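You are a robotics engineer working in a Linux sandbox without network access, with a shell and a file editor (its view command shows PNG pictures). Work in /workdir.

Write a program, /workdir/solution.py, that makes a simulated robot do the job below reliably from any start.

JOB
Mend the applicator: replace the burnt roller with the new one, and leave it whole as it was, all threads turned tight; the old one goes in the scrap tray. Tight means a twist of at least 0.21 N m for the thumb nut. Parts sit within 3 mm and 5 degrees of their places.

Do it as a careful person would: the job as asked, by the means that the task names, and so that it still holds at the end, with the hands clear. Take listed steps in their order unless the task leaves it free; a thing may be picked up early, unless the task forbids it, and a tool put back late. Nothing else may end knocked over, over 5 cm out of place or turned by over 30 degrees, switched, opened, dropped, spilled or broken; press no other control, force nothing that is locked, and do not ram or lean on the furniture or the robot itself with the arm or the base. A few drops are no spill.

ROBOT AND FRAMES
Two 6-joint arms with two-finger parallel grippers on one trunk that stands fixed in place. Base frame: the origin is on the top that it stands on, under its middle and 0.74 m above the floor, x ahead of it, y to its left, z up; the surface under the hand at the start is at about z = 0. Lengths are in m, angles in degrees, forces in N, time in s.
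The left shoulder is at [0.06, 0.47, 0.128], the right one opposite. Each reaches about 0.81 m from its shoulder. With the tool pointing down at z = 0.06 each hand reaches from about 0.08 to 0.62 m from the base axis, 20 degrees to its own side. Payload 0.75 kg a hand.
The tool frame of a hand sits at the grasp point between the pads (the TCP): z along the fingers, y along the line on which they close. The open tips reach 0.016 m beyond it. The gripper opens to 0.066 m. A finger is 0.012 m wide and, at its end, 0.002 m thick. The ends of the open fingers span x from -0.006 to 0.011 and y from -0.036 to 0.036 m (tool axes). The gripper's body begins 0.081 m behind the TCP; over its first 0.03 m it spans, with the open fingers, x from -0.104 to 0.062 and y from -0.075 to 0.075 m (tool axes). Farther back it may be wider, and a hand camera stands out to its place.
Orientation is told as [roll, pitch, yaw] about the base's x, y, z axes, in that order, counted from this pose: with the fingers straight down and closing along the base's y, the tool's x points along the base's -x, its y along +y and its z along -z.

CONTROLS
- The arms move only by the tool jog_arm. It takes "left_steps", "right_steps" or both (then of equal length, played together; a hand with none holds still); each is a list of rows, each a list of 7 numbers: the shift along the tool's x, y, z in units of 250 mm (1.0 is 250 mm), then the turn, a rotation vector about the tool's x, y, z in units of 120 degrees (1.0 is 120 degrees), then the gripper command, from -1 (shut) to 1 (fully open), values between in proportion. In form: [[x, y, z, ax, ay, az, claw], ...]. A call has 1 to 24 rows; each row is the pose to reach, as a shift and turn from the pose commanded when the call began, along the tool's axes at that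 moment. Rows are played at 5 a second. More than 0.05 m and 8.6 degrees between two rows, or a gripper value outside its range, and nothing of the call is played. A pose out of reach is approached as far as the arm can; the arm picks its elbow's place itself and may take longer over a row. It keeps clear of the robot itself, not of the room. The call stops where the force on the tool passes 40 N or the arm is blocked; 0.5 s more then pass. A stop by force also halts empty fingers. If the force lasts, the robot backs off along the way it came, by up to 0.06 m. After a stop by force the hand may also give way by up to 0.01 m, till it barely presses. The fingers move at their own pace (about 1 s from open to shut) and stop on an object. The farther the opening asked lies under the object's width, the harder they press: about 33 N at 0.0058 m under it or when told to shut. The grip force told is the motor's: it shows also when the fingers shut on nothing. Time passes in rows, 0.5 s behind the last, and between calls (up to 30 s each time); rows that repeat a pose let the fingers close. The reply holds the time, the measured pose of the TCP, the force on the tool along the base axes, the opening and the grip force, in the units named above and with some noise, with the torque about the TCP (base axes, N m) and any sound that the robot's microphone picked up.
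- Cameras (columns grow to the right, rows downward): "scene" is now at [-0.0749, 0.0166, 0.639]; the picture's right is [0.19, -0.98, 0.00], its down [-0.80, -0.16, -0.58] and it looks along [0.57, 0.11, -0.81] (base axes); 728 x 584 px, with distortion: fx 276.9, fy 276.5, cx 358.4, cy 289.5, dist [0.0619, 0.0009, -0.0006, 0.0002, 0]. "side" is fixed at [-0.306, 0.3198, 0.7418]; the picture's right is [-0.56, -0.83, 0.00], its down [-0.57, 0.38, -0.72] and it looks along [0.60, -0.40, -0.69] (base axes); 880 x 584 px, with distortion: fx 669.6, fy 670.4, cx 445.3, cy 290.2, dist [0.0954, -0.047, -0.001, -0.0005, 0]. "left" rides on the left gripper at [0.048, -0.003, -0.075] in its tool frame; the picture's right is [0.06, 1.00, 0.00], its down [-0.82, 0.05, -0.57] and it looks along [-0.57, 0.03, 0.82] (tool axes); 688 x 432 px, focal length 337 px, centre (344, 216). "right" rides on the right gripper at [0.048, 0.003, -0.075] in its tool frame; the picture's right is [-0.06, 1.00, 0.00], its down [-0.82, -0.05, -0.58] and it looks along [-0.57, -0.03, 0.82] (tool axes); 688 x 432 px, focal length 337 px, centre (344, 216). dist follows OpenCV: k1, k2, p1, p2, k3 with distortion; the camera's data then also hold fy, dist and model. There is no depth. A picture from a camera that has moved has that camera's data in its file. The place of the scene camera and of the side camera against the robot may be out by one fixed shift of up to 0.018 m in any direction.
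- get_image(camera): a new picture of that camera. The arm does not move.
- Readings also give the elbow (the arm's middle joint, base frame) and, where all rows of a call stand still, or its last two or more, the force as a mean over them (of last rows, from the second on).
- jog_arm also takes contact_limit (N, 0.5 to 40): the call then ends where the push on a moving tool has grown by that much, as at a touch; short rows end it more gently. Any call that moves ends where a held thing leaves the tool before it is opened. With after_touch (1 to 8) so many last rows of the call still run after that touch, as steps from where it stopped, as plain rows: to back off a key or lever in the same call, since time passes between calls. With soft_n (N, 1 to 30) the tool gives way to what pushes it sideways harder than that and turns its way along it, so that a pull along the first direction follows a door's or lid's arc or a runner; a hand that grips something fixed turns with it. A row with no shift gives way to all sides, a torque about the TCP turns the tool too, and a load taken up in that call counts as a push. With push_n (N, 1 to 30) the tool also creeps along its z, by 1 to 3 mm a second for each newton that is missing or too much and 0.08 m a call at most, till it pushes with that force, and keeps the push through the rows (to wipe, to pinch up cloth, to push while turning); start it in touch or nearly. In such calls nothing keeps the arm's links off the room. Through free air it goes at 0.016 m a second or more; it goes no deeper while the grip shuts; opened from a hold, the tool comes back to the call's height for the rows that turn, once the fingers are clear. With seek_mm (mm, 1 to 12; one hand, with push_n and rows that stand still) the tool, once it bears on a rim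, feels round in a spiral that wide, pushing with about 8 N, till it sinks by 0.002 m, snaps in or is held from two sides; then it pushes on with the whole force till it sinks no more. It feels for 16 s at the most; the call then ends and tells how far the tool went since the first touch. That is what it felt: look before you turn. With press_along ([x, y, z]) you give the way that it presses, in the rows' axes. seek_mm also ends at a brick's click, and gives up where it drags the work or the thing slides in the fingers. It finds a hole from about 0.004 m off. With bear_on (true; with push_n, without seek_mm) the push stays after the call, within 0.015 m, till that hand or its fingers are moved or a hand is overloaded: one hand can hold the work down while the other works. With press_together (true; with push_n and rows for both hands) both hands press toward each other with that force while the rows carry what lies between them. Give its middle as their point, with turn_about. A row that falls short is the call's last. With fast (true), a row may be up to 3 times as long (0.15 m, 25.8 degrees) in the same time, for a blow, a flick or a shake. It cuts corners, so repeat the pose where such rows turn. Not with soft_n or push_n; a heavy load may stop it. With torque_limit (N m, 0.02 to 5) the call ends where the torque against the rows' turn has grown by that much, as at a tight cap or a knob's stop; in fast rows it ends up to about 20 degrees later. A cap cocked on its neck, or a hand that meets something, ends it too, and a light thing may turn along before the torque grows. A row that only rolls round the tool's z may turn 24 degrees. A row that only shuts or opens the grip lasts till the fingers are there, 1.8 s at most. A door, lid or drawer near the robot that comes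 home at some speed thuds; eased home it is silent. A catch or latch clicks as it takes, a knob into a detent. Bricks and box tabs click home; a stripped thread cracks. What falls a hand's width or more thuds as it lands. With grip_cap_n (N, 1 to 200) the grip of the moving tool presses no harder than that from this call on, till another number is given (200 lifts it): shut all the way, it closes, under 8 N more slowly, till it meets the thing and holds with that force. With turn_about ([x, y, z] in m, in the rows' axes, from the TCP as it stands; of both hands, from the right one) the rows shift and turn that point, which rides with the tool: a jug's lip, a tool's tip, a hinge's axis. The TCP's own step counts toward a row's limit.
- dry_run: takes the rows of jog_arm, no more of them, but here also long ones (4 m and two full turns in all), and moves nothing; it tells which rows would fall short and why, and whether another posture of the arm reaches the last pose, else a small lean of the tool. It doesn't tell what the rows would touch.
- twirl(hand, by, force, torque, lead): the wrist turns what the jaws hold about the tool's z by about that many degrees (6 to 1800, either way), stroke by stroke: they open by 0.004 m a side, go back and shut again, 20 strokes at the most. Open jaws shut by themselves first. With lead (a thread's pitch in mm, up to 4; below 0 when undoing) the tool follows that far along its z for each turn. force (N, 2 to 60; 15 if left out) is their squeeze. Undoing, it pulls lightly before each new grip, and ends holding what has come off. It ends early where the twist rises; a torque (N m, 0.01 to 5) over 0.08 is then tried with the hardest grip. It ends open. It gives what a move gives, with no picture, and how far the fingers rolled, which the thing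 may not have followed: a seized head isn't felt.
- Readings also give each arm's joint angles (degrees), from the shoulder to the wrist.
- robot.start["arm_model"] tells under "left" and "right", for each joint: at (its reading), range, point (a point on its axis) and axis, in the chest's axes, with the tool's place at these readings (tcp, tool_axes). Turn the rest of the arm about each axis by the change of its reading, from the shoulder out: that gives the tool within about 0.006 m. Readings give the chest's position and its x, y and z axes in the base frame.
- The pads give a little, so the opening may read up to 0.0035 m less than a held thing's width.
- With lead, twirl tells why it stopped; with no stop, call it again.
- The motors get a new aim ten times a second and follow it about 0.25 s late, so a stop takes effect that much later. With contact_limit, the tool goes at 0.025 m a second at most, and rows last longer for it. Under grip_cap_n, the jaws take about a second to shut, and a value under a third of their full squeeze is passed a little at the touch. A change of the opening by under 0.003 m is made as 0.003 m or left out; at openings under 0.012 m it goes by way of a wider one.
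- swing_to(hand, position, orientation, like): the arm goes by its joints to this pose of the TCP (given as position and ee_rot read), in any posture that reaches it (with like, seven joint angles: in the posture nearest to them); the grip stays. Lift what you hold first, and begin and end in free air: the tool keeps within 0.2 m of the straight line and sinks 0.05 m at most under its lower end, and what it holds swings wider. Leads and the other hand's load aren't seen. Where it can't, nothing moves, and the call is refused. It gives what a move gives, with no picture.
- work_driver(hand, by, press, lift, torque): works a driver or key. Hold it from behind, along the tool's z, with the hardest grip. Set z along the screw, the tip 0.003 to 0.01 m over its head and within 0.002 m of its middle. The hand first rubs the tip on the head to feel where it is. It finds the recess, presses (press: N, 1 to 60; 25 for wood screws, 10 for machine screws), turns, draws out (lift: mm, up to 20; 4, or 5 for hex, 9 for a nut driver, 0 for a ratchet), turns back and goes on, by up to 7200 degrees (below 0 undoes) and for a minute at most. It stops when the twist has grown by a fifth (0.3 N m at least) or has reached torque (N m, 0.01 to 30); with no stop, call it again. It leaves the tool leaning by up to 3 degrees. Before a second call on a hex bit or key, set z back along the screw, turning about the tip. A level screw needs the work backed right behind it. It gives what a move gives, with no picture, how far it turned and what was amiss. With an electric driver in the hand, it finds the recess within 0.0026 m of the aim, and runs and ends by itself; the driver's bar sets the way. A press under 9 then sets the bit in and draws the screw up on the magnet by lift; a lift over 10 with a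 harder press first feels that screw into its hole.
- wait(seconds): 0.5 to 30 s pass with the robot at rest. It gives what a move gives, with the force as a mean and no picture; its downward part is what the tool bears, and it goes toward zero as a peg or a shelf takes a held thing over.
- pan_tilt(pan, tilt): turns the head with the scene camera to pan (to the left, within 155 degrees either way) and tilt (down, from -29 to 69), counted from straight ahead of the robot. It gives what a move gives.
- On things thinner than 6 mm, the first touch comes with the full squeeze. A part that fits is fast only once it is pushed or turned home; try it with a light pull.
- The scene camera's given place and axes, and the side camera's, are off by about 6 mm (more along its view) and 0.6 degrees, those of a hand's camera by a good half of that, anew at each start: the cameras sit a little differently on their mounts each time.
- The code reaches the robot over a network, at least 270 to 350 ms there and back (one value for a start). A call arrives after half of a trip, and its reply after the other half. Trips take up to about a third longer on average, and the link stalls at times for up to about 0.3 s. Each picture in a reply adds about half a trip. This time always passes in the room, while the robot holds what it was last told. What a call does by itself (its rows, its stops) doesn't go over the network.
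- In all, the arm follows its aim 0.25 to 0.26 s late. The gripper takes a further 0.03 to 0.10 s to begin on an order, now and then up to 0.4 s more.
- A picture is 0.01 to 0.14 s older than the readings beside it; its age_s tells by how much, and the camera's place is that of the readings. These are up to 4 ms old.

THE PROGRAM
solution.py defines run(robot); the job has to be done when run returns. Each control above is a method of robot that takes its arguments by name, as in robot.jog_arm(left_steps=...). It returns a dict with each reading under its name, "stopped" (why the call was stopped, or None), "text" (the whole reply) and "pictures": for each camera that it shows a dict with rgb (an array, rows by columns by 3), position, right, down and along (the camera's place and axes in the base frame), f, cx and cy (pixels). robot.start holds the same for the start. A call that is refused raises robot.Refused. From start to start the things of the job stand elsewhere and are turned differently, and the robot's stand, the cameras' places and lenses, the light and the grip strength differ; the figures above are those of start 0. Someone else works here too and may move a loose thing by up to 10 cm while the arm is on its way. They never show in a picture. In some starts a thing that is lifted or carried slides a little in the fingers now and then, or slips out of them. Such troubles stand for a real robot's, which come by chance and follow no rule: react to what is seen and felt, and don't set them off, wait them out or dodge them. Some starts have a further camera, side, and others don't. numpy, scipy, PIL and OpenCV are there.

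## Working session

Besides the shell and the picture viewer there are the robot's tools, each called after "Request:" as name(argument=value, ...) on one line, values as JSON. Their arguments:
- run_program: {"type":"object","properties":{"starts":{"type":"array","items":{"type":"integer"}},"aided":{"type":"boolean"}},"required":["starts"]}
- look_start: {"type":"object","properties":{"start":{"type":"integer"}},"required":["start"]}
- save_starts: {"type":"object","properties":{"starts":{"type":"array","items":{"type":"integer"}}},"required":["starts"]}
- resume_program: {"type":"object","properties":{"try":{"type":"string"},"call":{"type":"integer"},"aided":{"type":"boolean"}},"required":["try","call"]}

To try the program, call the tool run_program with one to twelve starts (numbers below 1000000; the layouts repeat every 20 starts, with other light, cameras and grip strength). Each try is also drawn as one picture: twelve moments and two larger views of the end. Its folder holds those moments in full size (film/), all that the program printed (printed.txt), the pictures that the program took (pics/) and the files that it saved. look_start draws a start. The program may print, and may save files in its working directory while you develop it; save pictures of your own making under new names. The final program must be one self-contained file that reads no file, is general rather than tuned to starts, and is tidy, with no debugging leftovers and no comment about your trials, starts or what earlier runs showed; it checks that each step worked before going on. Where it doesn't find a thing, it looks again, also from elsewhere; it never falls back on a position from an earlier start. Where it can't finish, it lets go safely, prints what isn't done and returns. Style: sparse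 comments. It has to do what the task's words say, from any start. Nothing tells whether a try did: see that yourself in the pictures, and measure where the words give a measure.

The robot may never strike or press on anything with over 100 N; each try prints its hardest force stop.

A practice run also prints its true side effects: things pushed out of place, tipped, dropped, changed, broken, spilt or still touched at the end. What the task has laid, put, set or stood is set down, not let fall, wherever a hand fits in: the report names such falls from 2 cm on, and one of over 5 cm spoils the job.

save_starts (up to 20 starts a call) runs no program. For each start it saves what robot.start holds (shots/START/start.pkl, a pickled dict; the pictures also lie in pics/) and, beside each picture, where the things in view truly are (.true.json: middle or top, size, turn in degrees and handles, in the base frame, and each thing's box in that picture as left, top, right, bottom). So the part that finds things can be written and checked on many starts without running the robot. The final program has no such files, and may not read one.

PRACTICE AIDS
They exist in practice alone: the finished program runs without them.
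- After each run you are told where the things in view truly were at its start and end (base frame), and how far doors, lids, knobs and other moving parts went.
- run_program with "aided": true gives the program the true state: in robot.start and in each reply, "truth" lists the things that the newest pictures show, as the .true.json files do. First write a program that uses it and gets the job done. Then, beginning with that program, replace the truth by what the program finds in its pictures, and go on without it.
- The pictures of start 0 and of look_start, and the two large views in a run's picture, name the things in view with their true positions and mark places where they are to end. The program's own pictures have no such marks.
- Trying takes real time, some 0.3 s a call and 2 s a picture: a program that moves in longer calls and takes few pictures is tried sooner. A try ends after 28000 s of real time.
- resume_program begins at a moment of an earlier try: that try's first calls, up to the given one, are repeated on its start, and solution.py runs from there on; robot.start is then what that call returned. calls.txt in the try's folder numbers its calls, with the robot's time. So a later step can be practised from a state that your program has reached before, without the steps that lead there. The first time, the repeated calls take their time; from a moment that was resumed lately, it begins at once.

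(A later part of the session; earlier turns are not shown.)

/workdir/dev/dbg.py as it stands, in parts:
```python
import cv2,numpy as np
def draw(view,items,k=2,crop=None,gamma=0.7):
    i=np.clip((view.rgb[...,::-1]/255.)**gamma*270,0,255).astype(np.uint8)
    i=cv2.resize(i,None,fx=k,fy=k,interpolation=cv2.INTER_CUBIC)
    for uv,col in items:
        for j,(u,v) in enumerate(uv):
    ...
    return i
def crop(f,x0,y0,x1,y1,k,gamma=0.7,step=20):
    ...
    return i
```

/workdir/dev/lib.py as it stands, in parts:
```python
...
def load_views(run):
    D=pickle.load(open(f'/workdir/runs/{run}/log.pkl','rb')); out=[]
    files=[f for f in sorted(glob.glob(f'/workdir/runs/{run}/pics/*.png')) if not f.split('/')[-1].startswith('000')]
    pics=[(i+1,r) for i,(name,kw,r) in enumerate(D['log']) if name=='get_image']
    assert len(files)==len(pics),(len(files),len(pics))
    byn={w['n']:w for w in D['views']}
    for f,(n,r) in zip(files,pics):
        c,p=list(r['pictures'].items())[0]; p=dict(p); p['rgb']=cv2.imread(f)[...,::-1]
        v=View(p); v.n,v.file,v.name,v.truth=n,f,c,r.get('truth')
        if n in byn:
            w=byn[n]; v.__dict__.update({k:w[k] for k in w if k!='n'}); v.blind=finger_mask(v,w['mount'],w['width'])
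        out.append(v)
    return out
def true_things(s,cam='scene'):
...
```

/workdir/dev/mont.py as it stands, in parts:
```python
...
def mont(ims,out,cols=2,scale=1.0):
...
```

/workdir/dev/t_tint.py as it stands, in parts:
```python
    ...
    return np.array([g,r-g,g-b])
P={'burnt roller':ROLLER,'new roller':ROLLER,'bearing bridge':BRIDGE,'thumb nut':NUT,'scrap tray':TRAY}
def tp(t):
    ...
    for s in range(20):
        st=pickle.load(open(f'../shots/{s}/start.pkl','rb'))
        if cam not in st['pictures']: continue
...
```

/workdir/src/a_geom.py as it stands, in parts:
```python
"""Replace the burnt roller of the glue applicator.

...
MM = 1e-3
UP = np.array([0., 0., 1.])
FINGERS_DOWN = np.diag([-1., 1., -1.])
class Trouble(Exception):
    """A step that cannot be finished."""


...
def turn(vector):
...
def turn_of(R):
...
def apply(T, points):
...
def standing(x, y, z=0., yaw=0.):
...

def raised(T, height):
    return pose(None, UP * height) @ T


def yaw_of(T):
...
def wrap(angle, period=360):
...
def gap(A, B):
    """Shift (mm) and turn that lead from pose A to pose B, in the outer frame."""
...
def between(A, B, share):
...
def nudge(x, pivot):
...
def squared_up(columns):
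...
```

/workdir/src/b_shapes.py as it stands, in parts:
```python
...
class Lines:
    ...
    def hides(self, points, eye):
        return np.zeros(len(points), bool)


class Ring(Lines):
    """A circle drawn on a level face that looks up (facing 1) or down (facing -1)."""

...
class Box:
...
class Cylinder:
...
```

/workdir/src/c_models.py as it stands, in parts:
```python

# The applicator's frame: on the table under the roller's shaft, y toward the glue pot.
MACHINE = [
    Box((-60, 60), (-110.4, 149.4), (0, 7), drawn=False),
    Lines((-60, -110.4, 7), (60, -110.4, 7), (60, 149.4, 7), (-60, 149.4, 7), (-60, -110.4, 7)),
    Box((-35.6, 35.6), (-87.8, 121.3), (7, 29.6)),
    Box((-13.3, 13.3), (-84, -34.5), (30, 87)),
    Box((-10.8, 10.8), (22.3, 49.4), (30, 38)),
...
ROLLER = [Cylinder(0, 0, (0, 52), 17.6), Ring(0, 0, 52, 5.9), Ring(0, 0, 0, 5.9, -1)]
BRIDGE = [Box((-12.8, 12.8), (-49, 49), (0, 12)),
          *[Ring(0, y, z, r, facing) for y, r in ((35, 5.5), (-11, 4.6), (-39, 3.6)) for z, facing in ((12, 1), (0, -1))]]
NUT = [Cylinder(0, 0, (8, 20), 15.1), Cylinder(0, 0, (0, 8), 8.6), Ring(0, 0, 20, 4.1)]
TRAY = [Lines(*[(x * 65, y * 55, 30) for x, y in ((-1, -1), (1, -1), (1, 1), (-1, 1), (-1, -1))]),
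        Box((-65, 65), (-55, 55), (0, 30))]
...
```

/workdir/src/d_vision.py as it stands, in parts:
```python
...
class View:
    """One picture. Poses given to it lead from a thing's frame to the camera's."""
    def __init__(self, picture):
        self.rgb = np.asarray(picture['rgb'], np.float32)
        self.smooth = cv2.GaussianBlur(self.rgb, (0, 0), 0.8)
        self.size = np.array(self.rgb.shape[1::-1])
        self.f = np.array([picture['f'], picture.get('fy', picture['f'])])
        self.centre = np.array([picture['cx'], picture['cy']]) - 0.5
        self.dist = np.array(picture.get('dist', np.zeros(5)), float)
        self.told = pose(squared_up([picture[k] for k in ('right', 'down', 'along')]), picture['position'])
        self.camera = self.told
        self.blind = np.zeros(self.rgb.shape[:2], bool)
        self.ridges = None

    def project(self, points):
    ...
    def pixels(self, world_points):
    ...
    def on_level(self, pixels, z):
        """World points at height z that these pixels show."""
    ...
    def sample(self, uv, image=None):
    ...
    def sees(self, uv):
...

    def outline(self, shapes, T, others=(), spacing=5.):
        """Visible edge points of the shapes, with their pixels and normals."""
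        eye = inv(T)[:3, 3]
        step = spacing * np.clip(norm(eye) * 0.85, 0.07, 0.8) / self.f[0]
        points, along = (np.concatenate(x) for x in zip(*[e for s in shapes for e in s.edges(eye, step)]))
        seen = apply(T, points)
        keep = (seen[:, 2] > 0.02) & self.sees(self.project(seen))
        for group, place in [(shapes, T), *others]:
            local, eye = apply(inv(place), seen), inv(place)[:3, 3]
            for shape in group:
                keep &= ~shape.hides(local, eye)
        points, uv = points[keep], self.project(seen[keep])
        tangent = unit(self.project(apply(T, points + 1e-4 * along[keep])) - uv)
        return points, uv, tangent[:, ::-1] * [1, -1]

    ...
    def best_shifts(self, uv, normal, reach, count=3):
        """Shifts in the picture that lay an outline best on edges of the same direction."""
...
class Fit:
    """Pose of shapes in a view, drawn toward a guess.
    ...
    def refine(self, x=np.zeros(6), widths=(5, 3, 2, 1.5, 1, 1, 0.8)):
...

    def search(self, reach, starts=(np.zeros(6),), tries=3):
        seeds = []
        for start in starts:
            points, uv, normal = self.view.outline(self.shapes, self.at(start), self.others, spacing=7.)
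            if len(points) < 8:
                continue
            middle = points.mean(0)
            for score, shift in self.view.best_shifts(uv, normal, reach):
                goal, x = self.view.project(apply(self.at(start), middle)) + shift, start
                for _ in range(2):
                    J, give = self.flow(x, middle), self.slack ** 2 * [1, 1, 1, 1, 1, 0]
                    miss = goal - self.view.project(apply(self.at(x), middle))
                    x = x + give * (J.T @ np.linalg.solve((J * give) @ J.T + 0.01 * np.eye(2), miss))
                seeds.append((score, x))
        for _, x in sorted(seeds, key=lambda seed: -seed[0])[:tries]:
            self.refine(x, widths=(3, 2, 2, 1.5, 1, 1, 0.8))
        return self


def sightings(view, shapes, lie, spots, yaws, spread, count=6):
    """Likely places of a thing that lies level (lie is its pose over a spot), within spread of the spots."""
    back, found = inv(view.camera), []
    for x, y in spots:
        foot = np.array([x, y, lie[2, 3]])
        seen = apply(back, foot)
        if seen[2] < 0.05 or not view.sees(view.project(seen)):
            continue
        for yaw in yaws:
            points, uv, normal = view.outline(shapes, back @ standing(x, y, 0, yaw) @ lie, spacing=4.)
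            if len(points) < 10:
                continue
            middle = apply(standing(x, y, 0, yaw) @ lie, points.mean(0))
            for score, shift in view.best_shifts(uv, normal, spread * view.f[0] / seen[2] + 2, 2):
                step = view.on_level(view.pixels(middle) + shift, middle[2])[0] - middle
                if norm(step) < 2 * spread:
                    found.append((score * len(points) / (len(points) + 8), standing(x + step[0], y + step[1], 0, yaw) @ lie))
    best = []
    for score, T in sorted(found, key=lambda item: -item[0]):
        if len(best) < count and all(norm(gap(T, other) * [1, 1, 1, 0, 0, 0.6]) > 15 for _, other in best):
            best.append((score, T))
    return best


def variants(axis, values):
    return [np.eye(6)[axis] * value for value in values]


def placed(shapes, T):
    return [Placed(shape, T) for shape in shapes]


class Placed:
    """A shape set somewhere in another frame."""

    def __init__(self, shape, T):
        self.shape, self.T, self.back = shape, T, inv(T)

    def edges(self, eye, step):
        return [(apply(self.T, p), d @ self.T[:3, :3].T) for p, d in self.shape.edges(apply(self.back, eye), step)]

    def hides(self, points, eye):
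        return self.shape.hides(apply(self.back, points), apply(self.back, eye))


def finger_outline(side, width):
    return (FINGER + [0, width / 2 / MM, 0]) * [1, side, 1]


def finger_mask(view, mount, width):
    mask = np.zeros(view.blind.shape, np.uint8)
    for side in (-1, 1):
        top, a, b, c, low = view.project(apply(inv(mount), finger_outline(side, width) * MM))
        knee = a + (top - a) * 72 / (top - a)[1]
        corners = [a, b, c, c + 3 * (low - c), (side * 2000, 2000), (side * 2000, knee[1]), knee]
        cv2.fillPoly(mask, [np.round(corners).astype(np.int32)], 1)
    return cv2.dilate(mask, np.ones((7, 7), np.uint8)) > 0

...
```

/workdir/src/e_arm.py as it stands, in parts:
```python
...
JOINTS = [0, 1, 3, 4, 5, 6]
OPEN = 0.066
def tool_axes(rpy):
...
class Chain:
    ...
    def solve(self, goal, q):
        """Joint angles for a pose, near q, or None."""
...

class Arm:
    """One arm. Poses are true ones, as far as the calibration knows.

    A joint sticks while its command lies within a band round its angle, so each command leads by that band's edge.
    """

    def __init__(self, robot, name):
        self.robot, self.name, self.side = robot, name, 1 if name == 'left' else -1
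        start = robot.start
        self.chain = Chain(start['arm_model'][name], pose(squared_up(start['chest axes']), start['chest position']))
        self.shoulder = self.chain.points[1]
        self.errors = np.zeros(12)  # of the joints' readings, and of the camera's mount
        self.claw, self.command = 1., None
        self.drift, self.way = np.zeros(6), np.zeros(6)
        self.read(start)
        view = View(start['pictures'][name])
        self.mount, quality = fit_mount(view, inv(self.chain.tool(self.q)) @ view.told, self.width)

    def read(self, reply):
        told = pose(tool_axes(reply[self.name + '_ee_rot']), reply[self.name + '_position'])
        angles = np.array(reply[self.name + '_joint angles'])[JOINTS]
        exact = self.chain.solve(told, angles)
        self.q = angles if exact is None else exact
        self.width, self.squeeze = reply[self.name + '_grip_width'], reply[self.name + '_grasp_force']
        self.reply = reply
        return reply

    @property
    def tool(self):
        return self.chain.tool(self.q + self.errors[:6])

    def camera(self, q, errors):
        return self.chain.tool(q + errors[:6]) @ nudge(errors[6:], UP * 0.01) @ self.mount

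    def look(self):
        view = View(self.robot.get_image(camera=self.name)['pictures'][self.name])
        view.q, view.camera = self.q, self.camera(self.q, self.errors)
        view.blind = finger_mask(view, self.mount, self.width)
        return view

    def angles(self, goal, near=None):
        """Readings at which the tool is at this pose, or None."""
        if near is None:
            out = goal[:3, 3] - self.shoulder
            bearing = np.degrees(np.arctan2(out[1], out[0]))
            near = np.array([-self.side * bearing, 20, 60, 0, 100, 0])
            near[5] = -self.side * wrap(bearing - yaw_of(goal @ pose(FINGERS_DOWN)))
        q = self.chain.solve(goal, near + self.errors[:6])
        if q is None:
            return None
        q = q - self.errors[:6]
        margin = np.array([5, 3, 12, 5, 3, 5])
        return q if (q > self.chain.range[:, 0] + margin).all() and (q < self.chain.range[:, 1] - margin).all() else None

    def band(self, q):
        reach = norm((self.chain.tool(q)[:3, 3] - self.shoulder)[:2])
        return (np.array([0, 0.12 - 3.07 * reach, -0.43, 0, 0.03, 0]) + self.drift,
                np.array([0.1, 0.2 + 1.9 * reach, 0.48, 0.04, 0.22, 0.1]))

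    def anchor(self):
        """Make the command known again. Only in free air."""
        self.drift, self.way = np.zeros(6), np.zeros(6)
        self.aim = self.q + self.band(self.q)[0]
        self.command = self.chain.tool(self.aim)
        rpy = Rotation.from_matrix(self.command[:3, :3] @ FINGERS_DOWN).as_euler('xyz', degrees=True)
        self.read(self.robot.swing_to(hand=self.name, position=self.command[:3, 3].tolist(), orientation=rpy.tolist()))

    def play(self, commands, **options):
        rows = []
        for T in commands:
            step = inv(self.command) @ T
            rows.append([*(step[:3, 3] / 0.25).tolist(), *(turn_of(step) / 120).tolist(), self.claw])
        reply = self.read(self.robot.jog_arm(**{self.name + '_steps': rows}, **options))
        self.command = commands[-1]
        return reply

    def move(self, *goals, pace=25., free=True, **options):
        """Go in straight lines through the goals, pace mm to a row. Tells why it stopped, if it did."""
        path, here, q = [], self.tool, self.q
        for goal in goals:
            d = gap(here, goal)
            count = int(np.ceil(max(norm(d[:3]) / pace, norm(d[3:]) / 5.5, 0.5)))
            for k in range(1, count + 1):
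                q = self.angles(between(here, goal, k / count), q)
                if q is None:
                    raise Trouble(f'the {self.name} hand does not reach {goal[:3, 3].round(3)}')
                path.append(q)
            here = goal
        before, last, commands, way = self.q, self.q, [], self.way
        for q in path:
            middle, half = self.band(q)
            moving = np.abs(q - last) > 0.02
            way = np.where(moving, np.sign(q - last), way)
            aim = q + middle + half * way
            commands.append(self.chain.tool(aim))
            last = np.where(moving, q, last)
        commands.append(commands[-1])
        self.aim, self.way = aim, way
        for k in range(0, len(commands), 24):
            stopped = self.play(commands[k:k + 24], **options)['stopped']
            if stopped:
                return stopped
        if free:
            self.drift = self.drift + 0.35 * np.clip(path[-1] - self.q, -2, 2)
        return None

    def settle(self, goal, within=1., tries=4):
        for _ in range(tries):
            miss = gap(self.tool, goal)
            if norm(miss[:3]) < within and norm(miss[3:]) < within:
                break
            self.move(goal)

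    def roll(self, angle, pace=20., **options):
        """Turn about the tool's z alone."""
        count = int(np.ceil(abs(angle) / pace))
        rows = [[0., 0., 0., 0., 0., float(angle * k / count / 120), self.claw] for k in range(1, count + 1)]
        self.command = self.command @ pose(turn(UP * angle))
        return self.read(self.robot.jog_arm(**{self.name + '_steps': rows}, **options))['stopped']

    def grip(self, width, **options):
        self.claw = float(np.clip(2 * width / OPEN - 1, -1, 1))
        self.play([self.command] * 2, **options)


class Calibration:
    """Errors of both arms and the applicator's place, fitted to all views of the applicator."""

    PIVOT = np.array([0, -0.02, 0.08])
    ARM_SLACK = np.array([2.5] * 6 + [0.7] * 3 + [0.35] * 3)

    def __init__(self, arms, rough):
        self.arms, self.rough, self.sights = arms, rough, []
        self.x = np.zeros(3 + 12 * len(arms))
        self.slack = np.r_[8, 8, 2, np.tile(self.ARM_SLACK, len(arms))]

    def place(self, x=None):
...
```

```bash
cd /workdir && cp -r src dev/src_v1 && python3 - <<'E'
import re
p='src/e_arm.py'; s=open(p).read()
a=s.index("class Arm:"); b=s.index("class Calibration:")
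new='''class Arm:
    """One arm. Poses are true ones, as far as the calibration knows.

    A joint sticks while its command lies within a band round its angle, so each command leads by that band's edge.
    """

    def __init__(self, robot, name):
        self.robot, self.name, self.side = robot, name, 1 if name == 'left' else -1
        start = robot.start
        self.chain = Chain(start['arm_model'][name], pose(squared_up(start['chest axes']), start['chest position']))
        self.shoulder = self.chain.points[1]
        self.errors = np.zeros(12)  # of the joints' readings, and of the camera's mount
        self.claw, self.command, self.anchored = 1., None, False
        self.drift, self.way = np.zeros(6), np.zeros(6)
        self.held, self.hold = None, None  # the part in the fingers, and its pose in the tool's frame
        self.read(start)
        self.mount = inv(self.chain.tool(self.q)) @ View(start['pictures'][name]).told
        self.rest = facing(self.shoulder[0] + 0.09, self.shoulder[1] - 0.19 * self.side, 0.26, -45 * self.side)

    def read(self, reply):
        told = pose(tool_axes(reply[self.name + '_ee_rot']), reply[self.name + '_position'])
        angles = np.array(reply[self.name + '_joint angles'])[JOINTS]
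        exact = self.chain.solve(told, angles)
        self.q = angles if exact is None else exact
        self.width, self.squeeze = reply[self.name + '_grip_width'], reply[self.name + '_grasp_force']
        self.twist = -told[:3, 2] @ reply[self.name + '_moment']
        return reply

    def tool_at(self, q):
        return self.chain.tool(q + self.errors[:6])

    @property
    def tool(self):
        return self.tool_at(self.q)

    def camera(self, q, errors):
        return self.chain.tool(q + errors[:6]) @ nudge(errors[6:], UP * 0.01) @ self.mount

    def picture(self):
        return View(self.robot.get_image(camera=self.name)['pictures'][self.name])

    def look(self):
        view = self.picture()
        view.q, view.camera = self.q, self.camera(self.q, self.errors)
        view.blind = finger_mask(view, self.mount, self.width)
        return view

    def bearing(self, point):
        out = point - self.shoulder
        return np.degrees(np.arctan2(out[1], out[0]))

    def angles(self, goal, near=None):
        """Readings at which the tool is at this pose, or None."""
        wrist = apply(goal, -0.2 * UP)
        if norm(wrist - self.shoulder) > 0.62:
            return None
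        if near is None:
            bearing = self.bearing(wrist)
            near = np.array([-self.side * bearing, 20, 60, 0, 100, 0])
            near[5] = -self.side * wrap(bearing - yaw_of(goal @ pose(FINGERS_DOWN)))
        q = self.chain.solve(goal, near + self.errors[:6])
        if q is None:
            return None
        q = q - self.errors[:6]
        margin = np.array([5, 3, 22, 5, 3, 5])
        return q if (q > self.chain.range[:, 0] + margin).all() and (q < self.chain.range[:, 1] - margin).all() else None

    def band(self, q):
        reach = norm((self.chain.tool(q)[:3, 3] - self.shoulder)[:2])
        return (np.array([0, 0.12 - 3.07 * reach, -0.43, 0, 0.03, 0]) + self.drift,
                np.array([0.1, 0.2 + 1.9 * reach, 0.48, 0.04, 0.22, 0.1]))

    def at_ease(self):
        return self.chain.tool(self.q + self.band(self.q)[0])

    def anchor(self):
        """Make the command known again. Only in free air."""
        self.drift, self.way, self.anchored = np.zeros(6), np.zeros(6), True
        self.command = self.at_ease()
        rpy = Rotation.from_matrix(self.command[:3, :3] @ FINGERS_DOWN).as_euler('xyz', degrees=True)
        self.read(self.robot.swing_to(hand=self.name, position=self.command[:3, 3].tolist(), orientation=rpy.tolist(),
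                                      like=np.insert(self.q, 2, 0).tolist()))

    def play(self, steps, claws=None, **options):
        """Play steps from the commanded pose. Tells why the call was stopped, if it was."""
        rows = [[*(step[:3, 3] / 0.25).tolist(), *(turn_of(step) / 120).tolist(), claw]
                for step, claw in zip(steps, claws or [self.claw] * len(steps))]
        return self.jog(rows, steps[-1], **options)

    def jog(self, rows, step, **options):
        stopped = self.read(self.robot.jog_arm(**{self.name + '_steps': rows}, **options))['stopped']
        self.command = self.chain.tool(self.q) if stopped else self.command @ step
        self.anchored = self.anchored and not stopped
        if self.held and (self.width < self.held.width - 0.008 or stopped and 'left the tool' in stopped):
            raise Slip(f'the {self.held.name} slipped from the fingers')
        return stopped

    def line(self, *goals, pace=25., q=None):
        """Joint angles along straight lines through the goals, pace mm apart, or None."""
        q = self.q if q is None else q
        path, here = [], self.tool_at(q)
        for goal in goals:
            d = gap(here, goal)
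            count = int(np.ceil(max(norm(d[:3]) / pace, norm(d[3:]) / 5.5, 0.5)))
            for k in range(1, count + 1):
                q = self.angles(between(here, goal, k / count), q)
                if q is None:
                    return None
                path.append(q)
            here = goal
        return path

    def sweep(self, start, end):
        """Joint angles from start to end, each joint at its own steady pace."""
        tools = [self.tool_at(q) for q in np.linspace(start, end, 9)]
        steps = np.array([gap(a, b) for a, b in zip(tools, tools[1:])])
        count = 8 * max(norm(steps[:, :3], axis=1).max() / 22, norm(steps[:, 3:], axis=1).max() / 5.5)
        return list(np.linspace(start, end, int(count) + 2)[1:])

    def follow(self, path, free=True):
        last, commands = self.q, []
        for q in path:
            middle, half = self.band(q)
            moving = np.abs(q - last) > 0.02
            self.way = np.where(moving, np.sign(q - last), self.way)
            self.aim = q + middle + half * self.way
            commands.append(self.chain.tool(self.aim))
            last = np.where(moving, q, last)
        d = gap(self.command, commands[0])
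        count = int(max(norm(d[:3]) / 45, norm(d[3:]) / 8)) + 1
        commands = [between(self.command, commands[0], k / count) for k in range(1, count)] + commands + commands[-1:]
        for k in range(0, len(commands), 24):
            stopped = self.play([inv(self.command) @ T for T in commands[k:k + 24]])
            if stopped:
                raise Trouble(f'the {self.name} arm was stopped: {stopped}')
        if free:
            self.drift = self.drift + 0.35 * np.clip(path[-1] - self.q, -1, 1)

    def move(self, *goals, pace=25., free=True):
        """Go in straight lines through the goals. Tells by how much the tool is off the last one."""
        path = self.line(*goals, pace=pace)
        if path is None:
            raise Trouble(f'the {self.name} hand does not reach {goals[-1][:3, 3].round(2)}')
        self.follow(path, free)
        return gap(goals[-1], self.tool)

    def roll(self, angle, pace=20., **options):
        """Turn about the tool's z alone."""
        count = int(np.ceil(abs(angle) / pace))
        rows = [[0., 0., 0., 0., 0., float(angle * k / count / 120), self.claw] for k in range(1, count + 1)]
        return self.jog(rows, pose(turn(UP * angle)), **options)

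    def grip(self, width, force=200.):
        before, self.claw = self.claw, float(np.clip(2 * width / OPEN - 1, -1, 1))
        self.way = np.zeros(6)
        self.play([inv(self.command) @ self.at_ease()] * 3, [before, self.claw, self.claw], grip_cap_n=force)


'''
s=s[:a]+new+s[b:]
s=s.replace("self.slack = np.r_[8, 8, 2,","self.slack = np.r_[12, 12, 2,")
open(p,'w').write(s)

p='src/a_geom.py'; s=open(p).read()
s=s.replace('''    """A step that cannot be finished."""
''','''    """A step that did not work."""


class Slip(Trouble):
    """A held part is gone."""
''')
s=s.replace('''def raised(T, height):''','''def facing(x, y, z, yaw):
    """A tool with the fingers down and its camera looking toward yaw."""
    return standing(x, y, z, yaw) @ pose(FINGERS_DOWN)


def raised(T, height):''')
open(p,'w').write(s)

p='src/b_shapes.py'; s=open(p).read()
s=s.replace('''        return np.zeros(len(points), bool)
''','''        return np.zeros(len(points), bool)

    def distance(self, points):
        return np.ones(len(points))
''')
s+='''

class Placed:
    """A shape set somewhere in another frame."""

    def __init__(self, shape, T):
        self.shape, self.T, self.back = shape, T, inv(T)

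    def edges(self, eye, step):
        return [(apply(self.T, p), d @ self.T[:3, :3].T) for p, d in self.shape.edges(apply(self.back, eye), step)]

    def hides(self, points, eye):
        return self.shape.hides(apply(self.back, points), apply(self.back, eye))

    def distance(self, points):
        return self.shape.distance(apply(self.back, points))


def placed(shapes, T):
    return [Placed(shape, T) for shape in shapes]


def distance(shapes, points):
    return np.min([shape.distance(points) for shape in shapes], axis=0)
'''
open(p,'w').write(s)

p='src/d_vision.py'; s=open(p).read()
a=s.index("def placed(shapes, T):"); b=s.index("def finger_outline")
s=s[:a]+s[b:]
a=s.index("def sightings("); b=s.index("def variants")
s=s[:a]+'''def sightings(view, shapes, lie, spots, yaws, spread):
    """Likely places, best first, of a thing that lies level (lie is its pose over a spot) within spread of the spots."""
    back, found = inv(view.camera), []
    for x, y in spots:
        seen = apply(back, [x, y, lie[2, 3]])
        if seen[2] < 0.05 or not view.sees(view.project(seen)):
            continue
        for yaw in yaws:
            points, uv, normal = view.outline(shapes, back @ standing(x, y, 0, yaw) @ lie, spacing=4.)
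            if len(points) < 10:
                continue
            middle = apply(standing(x, y, 0, yaw) @ lie, points.mean(0))
            for score, shift in view.best_shifts(uv, normal, spread * view.f[0] / seen[2] + 2, 2):
                step = view.on_level(view.pixels(middle) + shift, middle[2])[0] - middle
                if norm(step) < 2 * spread:
                    found.append((score * len(points) / (len(points) + 8), x + step[0], y + step[1], yaw))
    given = np.full((1, 3), np.inf)
    for _, *place in sorted(found, reverse=True):
        if norm((given - place) * [1, 1, 0.6 * MM], axis=1).min() > 0.012:
            given = np.vstack([given, place])
            yield standing(place[0], place[1], 0, place[2]) @ lie


'''+s[b:]
s=s.replace('''    def outline(self, shapes, T, others=(), spacing=5.):''','''    def colours(self, points):
        """Colours of those points (in the camera's frame) that are in the picture."""
        uv = self.project(points)
        uv = uv[(points[:, 2] > 0.02) & self.sees(uv)]
        return self.sample(uv[None])[0] if len(uv) else np.zeros((0, 3))

    def tints(self, points):
        """Brightness, redness and yellowness against the table, as logarithms."""
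        if self.table is None:
            grid = np.mgrid[0.05:0.42:0.015, -0.35:0.36:0.015, 0:1].reshape(3, -1).T
            colours = self.colours(apply(inv(self.camera), grid))
            if len(colours) < 20:
                colours = self.smooth[::20, ::20].reshape(-1, 3)
            self.table = np.median(colours[colours.sum(1) >= np.percentile(colours.sum(1), 40)], axis=0)
        r, g, b = np.log((self.colours(points) + 3) / (self.table + 3)).T
        return np.column_stack([g, r - g, g - b])

    def outline(self, shapes, T, others=(), spacing=5.):''')
s=s.replace("self.ridges = None\n","self.ridges = self.table = None\n",1)
s=s.replace('''    def search(self, reach, starts=(np.zeros(6),), tries=3):''','''    @property
    def pose(self):
        return self.view.camera @ self.T

    def tint(self):
        middle = self.points.mean(0)
        tints = self.view.tints(apply(self.T, middle + 0.65 * (self.points - middle)))
        return np.median(tints, axis=0) if len(tints) else np.full(3, np.inf)

    def search(self, reach, starts=(np.zeros(6),), tries=3):''')
open(p,'w').write(s)

p='src/c_models.py'; s=open(p).read()
a=s.index("TRAY =")
s=s[:a]+'''TRAY = [Lines(*[(x * 64.5, y * 54.5, 30) for x, y in ((-1, -1), (1, -1), (1, 1), (-1, 1), (-1, -1))]),
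        Lines(*[(x * 64.5, y * 54.5, 0) for x, y in ((-1, -1), (1, -1), (1, 1), (-1, 1), (-1, -1))]),
        *[Box((x - 1.5, x + 1.5), (-54.5, 54.5), (0, 30), drawn=False) for x in (-63, 63)],
        *[Box((-64.5, 64.5), (y - 1.5, y + 1.5), (0, 30), drawn=False) for y in (-53, 53)],
        Box((-64.5, 64.5), (-54.5, 54.5), (0, 4), drawn=False)]
LEAFLET = [Lines((-210, 0, 0), (210, 0, 0), (210, 152, 265), (-210, 152, 265), (-210, 0, 0)),
           Placed(Box((-210, 210), (1, 90), (0, 305), drawn=False), pose(turn((-29.8, 0, 0))))]
STAND = [Cylinder(0, 0, (0, 45), 48), Cylinder(0, 0, (45, 100), 38),
         Placed(Cylinder(0, 0, (0, 450), 24), pose(turn((0, -18, 0)), (0, 0, 0.09))),
         Cylinder(60, 470, (0, 30), 115), Cylinder(60, -470, (0, 30), 115),
         Cylinder(60, 470, (0, 180), 65), Cylinder(60, -470, (0, 180), 65)]

# Outline of a finger as its hand camera sees it: tool x, distance outward from the pad, tool z.
FINGER = np.array([(15.25, 14.9, -15), (9.4, 1.85, 14.8), (9.4, 0.1, 14.8), (-0.3, 0.05, 14.8), (-18.6, 5.1, -35)])


def hand_points(width):
    """Points on the hand's surface in the tool's frame, and the room that each needs."""
    fingers = [(x, side * (width / 2 / MM + out), z) for side in (-1, 1)
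               for z, back, front, thick in ((16, 0, 9.4, 2), (8, -3, 11, 5), (0, -6, 12, 8.5), (-15, -11, 15, 15),
                                             (-35, -19, 19, 22), (-60, -22, 22, 30))
               for x in (back, front) for out in (0, thick)]
    rail = [(x, y, z) for x in (-30, 30) for y in range(-75, 76, 25) for z in (-81, -111)]
    camera = [(x, y, z) for x in (36, 62) for y in (-15, 15) for z in (-62, -100)]
    bracket = [(x, y, z) for x in (-55, -80, -104) for y in (-30, 30) for z in (-100, -145)]
    wrist = [(x, y, z) for x in (-35, 35) for y in (-35, 35) for z in (-150, -220)]
    points = np.array(fingers + rail + camera + bracket + wrist) * MM
    return points, np.interp(points[:, 2], [-0.06, 0], [0.008, 0.001])
'''
open(p,'w').write(s)
E
cat > src/f_world.py <<'E'


# ---------------------------------------------------------------- things

class Thing:
    """tint holds the least and the most brightness, redness and yellowness; yaws are the turns that look different."""

    def __init__(self, name, shapes, tint, yaws, radius):
        self.name, self.shapes, self.tint, self.yaws, self.radius = name, shapes, np.array(tint), yaws, radius
        self.pose = None

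    def looks_like(self, fit):
        if fit.quality < 0.35 or fit.count < 14:
            return False
        tint = fit.tint()
        return bool((self.tint[:, 0] < tint).all() and (tint < self.tint[:, 1]).all())


class Part(Thing):
    """A part that slides down pins to its seat, from entry above it. spot on the part goes to pad on the tool."""

    def __init__(self, name, shapes, tint, yaws, radius, seat, entry, width, spot, pad, tilts=(0,)):
        super().__init__(name, shapes, tint, yaws, radius)
        self.seat, self.entry, self.width, self.opening = standing(*seat), entry, width, width + 0.02
        self.round = len(yaws) == 1
        self.spins = [standing(0, 0, 0, yaw) for yaw in (range(0, 360, 15) if self.round else (0,))]
        self.grasps = [facing(*spot, yaw) @ pose(turn((0, tilt, 0))) @ pose(None, -np.array(pad))
                       for yaw in ((0,) if self.round else (90, -90)) for tilt in tilts]
        self.points = np.concatenate([p for shape in shapes for p, _ in shape.edges(np.ones(3), 0.008)])
        self.middle = (self.points.min(0) + self.points.max(0)) / 2
        self.seated = False


def roller(name, tint):
    return Part(name, ROLLER, tint, [0], 0.018, (0, 0, 0.034), 0.064, 0.0358, (0, 0, 0.035), (0.003, 0, 0.002),
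                (0, 10, -10, 20, -20, 30, -30))


class Bench:
    """What is known of the things on the table."""

    def __init__(self):
        self.machine = Thing('applicator', MACHINE, [(-9, 9)] * 3, range(-30, 31, 10), 0.15)
        self.leaflet = Thing('leaflet', LEAFLET, [(-9, 9)] * 3, range(-125, -54, 7), 0.21)
        self.tray = Thing('scrap tray', TRAY, [(-1.8, -0.2), (0.38, 1.4), (-0.3, 0.3)], range(0, 180, 12), 0.085)
        self.nut = Part('thumb nut', NUT, [(-2.8, -0.9), (-0.25, 0.15), (-0.35, 0.1)], [0], 0.016,
                        (0, -0.046, 0.099), 0.014, 0.0305, (0, 0, 0.014), (0, 0, 0.006))
        self.bridge = Part('bridge', BRIDGE, [(-1.6, 0.4), (0.03, 0.4), (0.27, 1.1)], range(0, 360, 15), 0.05,
                           (0, -0.035, 0.087), 0.026, 0.0257, (0, 0.0115, 0.006), (0.0045, 0, 0.012))
        self.old = roller('burnt roller', [(-1.8, -0.2), (0.1, 0.55), (0.03, 0.55)])
        self.new = roller('new roller', [(-0.9, 0.6), (-0.2, 0.08), (-0.28, 0.08)])
        self.parts = [self.nut, self.bridge, self.old, self.new]
        self.nut.seated = self.bridge.seated = self.old.seated = True

    def set_machine(self, T):
        self.machine.pose = T
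        for part in self.parts:
            if part.seated:
                part.pose = T @ part.seat

    def assembly(self, but=None):
        return MACHINE + [s for part in self.parts if part.seated and part is not but for s in placed(part.shapes, part.seat)]

    def things(self, but=None):
        return [thing for thing in (self.machine, self.leaflet, self.tray, *self.parts)
                if thing.pose is not None and thing is not but]

    def solids(self, but=None):
        return STAND + [Placed(shape, thing.pose) for thing in self.things(but) for shape in thing.shapes
                        if not isinstance(shape, Lines)]

    def before(self, view, but=None):
        """What may hide a thing in this view."""
        return [(self.solids(but), inv(view.camera))]

    def find(self, view, thing, spots, spread):
        """The best fit of a thing that stands on the table near one of the spots, or None."""
        shapes = self.assembly() if thing is self.machine else thing.shapes
        solids, others, fits = self.solids(thing), self.before(view, thing), []
        for T in sightings(view, shapes, np.eye(4), spots, thing.yaws, spread):
            middle = apply(T, [(0, 0, 0.01)])
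            if distance(solids, middle)[0] < 0.008 or any(s.hides(middle + 0.02 * UP, view.camera[:3, 3])[0] for s in solids):
                continue
            fit = Fit(view, shapes, inv(view.camera) @ T, (10, 10, 2, 0.5, 0.5, 6), others=others)
            fits.append(fit.refine(widths=(3, 2, 1.5, 1, 1)))
            if len(fits) == 10:
                break
        fits = [fit for fit in fits if thing.looks_like(fit)]
        return max(fits, key=lambda fit: fit.quality * fit.count / (fit.count + 10), default=None)


def table_spots(step, x=(0, 0.56), y=(-0.45, 0.46)):
    return np.mgrid[x[0]:x[1]:step, y[0]:y[1]:step].reshape(2, -1).T
E
cd dev; cat > t_scene.py <<'E'
from lib import *
import time
cam=sys.argv[1]
for s in range(0,20):
    st=pickle.load(open(f'../shots/{s}/start.pkl','rb'))
    if cam not in st['pictures']: continue
    v=View(st['pictures'][cam]); tr=true_things(s,cam); line='%2d '%s; B=Bench()
    for name,thing,spots,d in (('burnt roller',B.machine,table_spots(.1),.06),('applicator leaflet',B.leaflet,table_spots(.15,(.3,.7)),.09),('scrap tray',B.tray,table_spots(.1),.06),('new roller',B.new,table_spots(.06),.036)):
        t=time.time(); f=B.find(v,thing,spots,d); t=time.time()-t
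        if f is None: line+=' | %.1fs NONE'%t; continue
        thing.pose=f.pose
        if thing is B.machine: B.set_machine(f.pose)
        c=apply(f.pose,(0,.0965,0)) if thing is B.leaflet else f.pose[:3,3]
        line+=' | %.1fs q%.2f n%3d e%4d'%(t,f.quality,f.count,norm(c[:2]-tr[name]['centre'][:2])*1e3) if name in tr else ' | ?'
    print(line)
E
python3 t_scene.py scene & python3 t_scene.py side > /tmp/side.txt; wait; echo; cat /tmp/side.txt
```

```text
 0  | 2.9s q0.58 n339 e   7 | 0.4s q0.84 n116 e   5 | 1.0s q0.61 n 63 e   8 | 0.3s q0.50 n 33 e   7
 1  | 3.2s q0.64 n355 e  19 | 0.4s q0.73 n116 e  20 | 1.1s q0.80 n 66 e  21 | 0.3s q0.70 n 35 e  19
 2  | 3.2s q0.60 n340 e  14 | 0.4s q0.76 n104 e  10 | 1.0s q0.87 n 60 e  15 | 0.3s q0.62 n 33 e   9
 3  | 3.7s q0.60 n420 e  18 | 0.4s q0.68 n152 e  20 | 1.1s q0.53 n 78 e  18 | 0.3s q0.58 n 37 e  22
 4  | 3.4s q0.60 n360 e  13 | 0.5s q0.63 n120 e  13 | 1.1s q0.68 n 66 e  12 | 0.3s q0.60 n 34 e  14
 5  | 3.2s q0.55 n336 e  25 | 0.4s q0.55 n104 e  24 | 1.0s q0.68 n 54 e  27 | 0.3s q0.47 n 33 e  25
 6  | 3.1s q0.53 n328 e  15 | 0.4s q0.71 n114 e  15 | 1.0s q0.75 n 57 e  16 | 0.3s q0.56 n 33 e  16
 7  | 3.4s q0.62 n391 e  16 | 0.5s q0.76 n140 e  16 | 1.2s q0.62 n 75 e  19 | 0.3s q0.47 n 41 e  16
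 8  | 3.6s q0.63 n396 e  24 | 0.4s q0.89 n 95 e  27 | 1.2s q0.75 n 78 e  24 | 0.3s q0.52 n 41 e  24
 9  | 3.4s q0.63 n405 e  12 | 0.4s q0.77 n144 e   7 | 1.1s q0.73 n 72 e  10 | 0.3s q0.78 n 38 e  11
10  | 3.2s q0.57 n340 e   9 | 0.4s q0.50 n 96 e 536 | 1.0s q0.59 n 54 e  10 | 0.2s q0.70 n 33 e   9
11  | 2.9s q0.57 n336 e  10 | 0.4s q0.79 n114 e   8 | 0.9s q0.78 n 57 e  12 | 0.3s q0.53 n 33 e   9
12  | 2.9s q0.56 n335 e  16 | 0.3s q0.45 n110 e  22 | 0.9s q0.64 n 57 e  19 | 0.3s q0.53 n 33 e  15
13  | 3.0s q0.63 n338 e  16 | 0.4s q0.70 n110 e  18 | 1.0s q0.81 n 46 e  16 | 0.3s q0.59 n 36 e  17
14  | 3.1s q0.58 n329 e   9 | 0.3s q0.81 n110 e  11 | 0.9s q0.66 n 54 e  11 | 0.3s q0.58 n 33 e   7
15  | 3.3s q0.57 n386 e  25 | 0.4s q0.71 n132 e  28 | 1.0s q0.73 n 66 e  25 | 0.3s q0.53 n 40 e  24
16  | 3.2s q0.58 n398 e  24 | 0.4s q0.64 n138 e  22 | 1.1s q0.52 n 81 e  24 | 0.3s q0.57 n 30 e 535
17  | 2.8s q0.51 n328 e  24 | 0.4s q0.58 n102 e  24 | 0.9s q0.74 n 51 e  26 | 0.2s q0.66 n 33 e  27
18  | 3.3s q0.51 n368 e  19 | 0.4s q0.45 n128 e  22 | 1.1s q0.45 n 66 e  16 | 0.3s q0.51 n 33 e  25
19  | 3.2s q0.59 n379 e  18 | 0.4s q0.61 n132 e  21 | 1.1s q0.71 n 72 e  20 | 0.3s q0.50 n 37 e  17

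 0  | 3.9s q0.53 n553 e   8 | 0.6s q0.64 n242 e  12 | 1.4s q0.67 n107 e   8 | 0.3s q0.46 n 53 e  11
 1  | 4.4s q0.61 n613 e  18 | 0.8s q0.65 n253 e  15 | 1.5s q0.63 n132 e  19 | 0.3s q0.69 n 62 e  18
 2  | 4.4s q0.55 n610 e  12 | 0.7s q0.73 n276 e   8 | 1.4s q0.65 n132 e  10 | 0.3s q0.55 n 60 e  14
 3  | 4.1s q0.66 n609 e  13 | 0.7s q0.67 n276 e  11 | 1.4s q0.61 n106 e  13 | 0.3s q0.58 n 62 e  17
 4  | 4.0s q0.58 n568 e  13 | 0.6s q0.87 n236 e  25 | 1.3s q0.76 n126 e  14 | 0.3s q0.58 n 54 e  16
 5  | 4.0s q0.56 n608 e  14 | 0.7s q0.71 n276 e  16 | 1.4s q0.76 n132 e  17 | 0.3s q0.75 n 60 e  13
 6  | 4.4s q0.51 n609 e  24 | 0.7s q0.54 n276 e  27 | 1.6s NONE | 0.3s q0.62 n 60 e  27
 7  | 4.4s q0.61 n617 e  10 | 0.8s q0.70 n276 e   8 | 1.5s q0.76 n113 e  11 | 0.3s q0.61 n 56 e  10
 8  | 3.8s q0.59 n608 e  22 | 0.7s q0.58 n270 e  29 | 1.3s q0.73 n138 e  24 | 0.3s q0.55 n 58 e  23
 9  | 3.5s q0.67 n652 e  13 | 0.6s q0.75 n276 e  13 | 1.3s q0.68 n132 e  16 | 0.3s q0.78 n 60 e  17
10  | 4.2s q0.51 n594 e  18 | 0.7s q0.62 n276 e  24 | 1.4s q0.73 n132 e  19 | 0.3s q0.78 n 60 e  18
11  | 3.7s q0.61 n619 e  10 | 0.7s q0.72 n276 e  13 | 1.3s q0.66 n132 e   8 | 0.3s q0.60 n 60 e  12
12  | 3.6s q0.60 n633 e  23 | 0.6s q0.82 n255 e  20 | 1.3s q0.56 n132 e  30 | 0.3s q0.62 n 69 e  24
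13  | 4.2s q0.58 n612 e  17 | 0.7s q0.64 n276 e  20 | 1.4s q0.45 n132 e  12 | 0.3s NONE
14  | 4.1s q0.59 n600 e   7 | 0.7s q0.58 n264 e  11 | 1.4s q0.65 n132 e   6 | 0.3s q0.49 n 60 e   8
15  | 4.1s q0.56 n604 e  14 | 0.8s q0.76 n276 e   7 | 1.4s q0.69 n132 e  14 | 0.3s q0.54 n 60 e  17
16  | 3.4s q0.60 n625 e  12 | 0.6s q0.66 n276 e   2 | 1.2s q0.56 n132 e  18 | 0.3s q0.51 n 60 e  13
17  | 3.6s q0.63 n503 e  16 | 0.6s q0.88 n242 e  21 | 1.2s q0.77 n114 e  19 | 0.3s q0.50 n 53 e  16
18  | 3.6s q0.55 n592 e  21 | 0.6s q0.61 n272 e  28 | 1.3s q0.63 n110 e  21 | 0.3s q0.38 n 64 e  22
19  | 3.9s q0.56 n621 e  15 | 0.7s q0.76 n276 e  14 | 1.3s q0.60 n132 e  15 | 0.3s q0.45 n 60 e  15
```

```bash
cd /workdir && ls src && cd dev && python3 - <<'E'
from lib import *
ims=[]
for s in (10,16,12,18):
    st=pickle.load(open(f'../shots/{s}/start.pkl','rb')); v=View(st['pictures']['scene']); B=Bench(); items=[]
    for thing,spots,d in ((B.machine,table_spots(.1),.06),(B.leaflet,table_spots(.15,(.3,.7)),.09),(B.tray,table_spots(.1),.06),(B.new,table_spots(.06),.036)):
        f=B.find(v,thing,spots,d); thing.pose=f.pose
        if thing is B.machine: B.set_machine(f.pose)
        items.append((v.project(apply(f.T,f.points)),f.hits))
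    ims.append(draw(v,items,k=1.5,crop=(60,60,728,500)))
mont(ims,'m.png',2)
E
```

```text
a_geom.py
b_shapes.py
c_models.py
d_vision.py
e_arm.py
f_world.py
```

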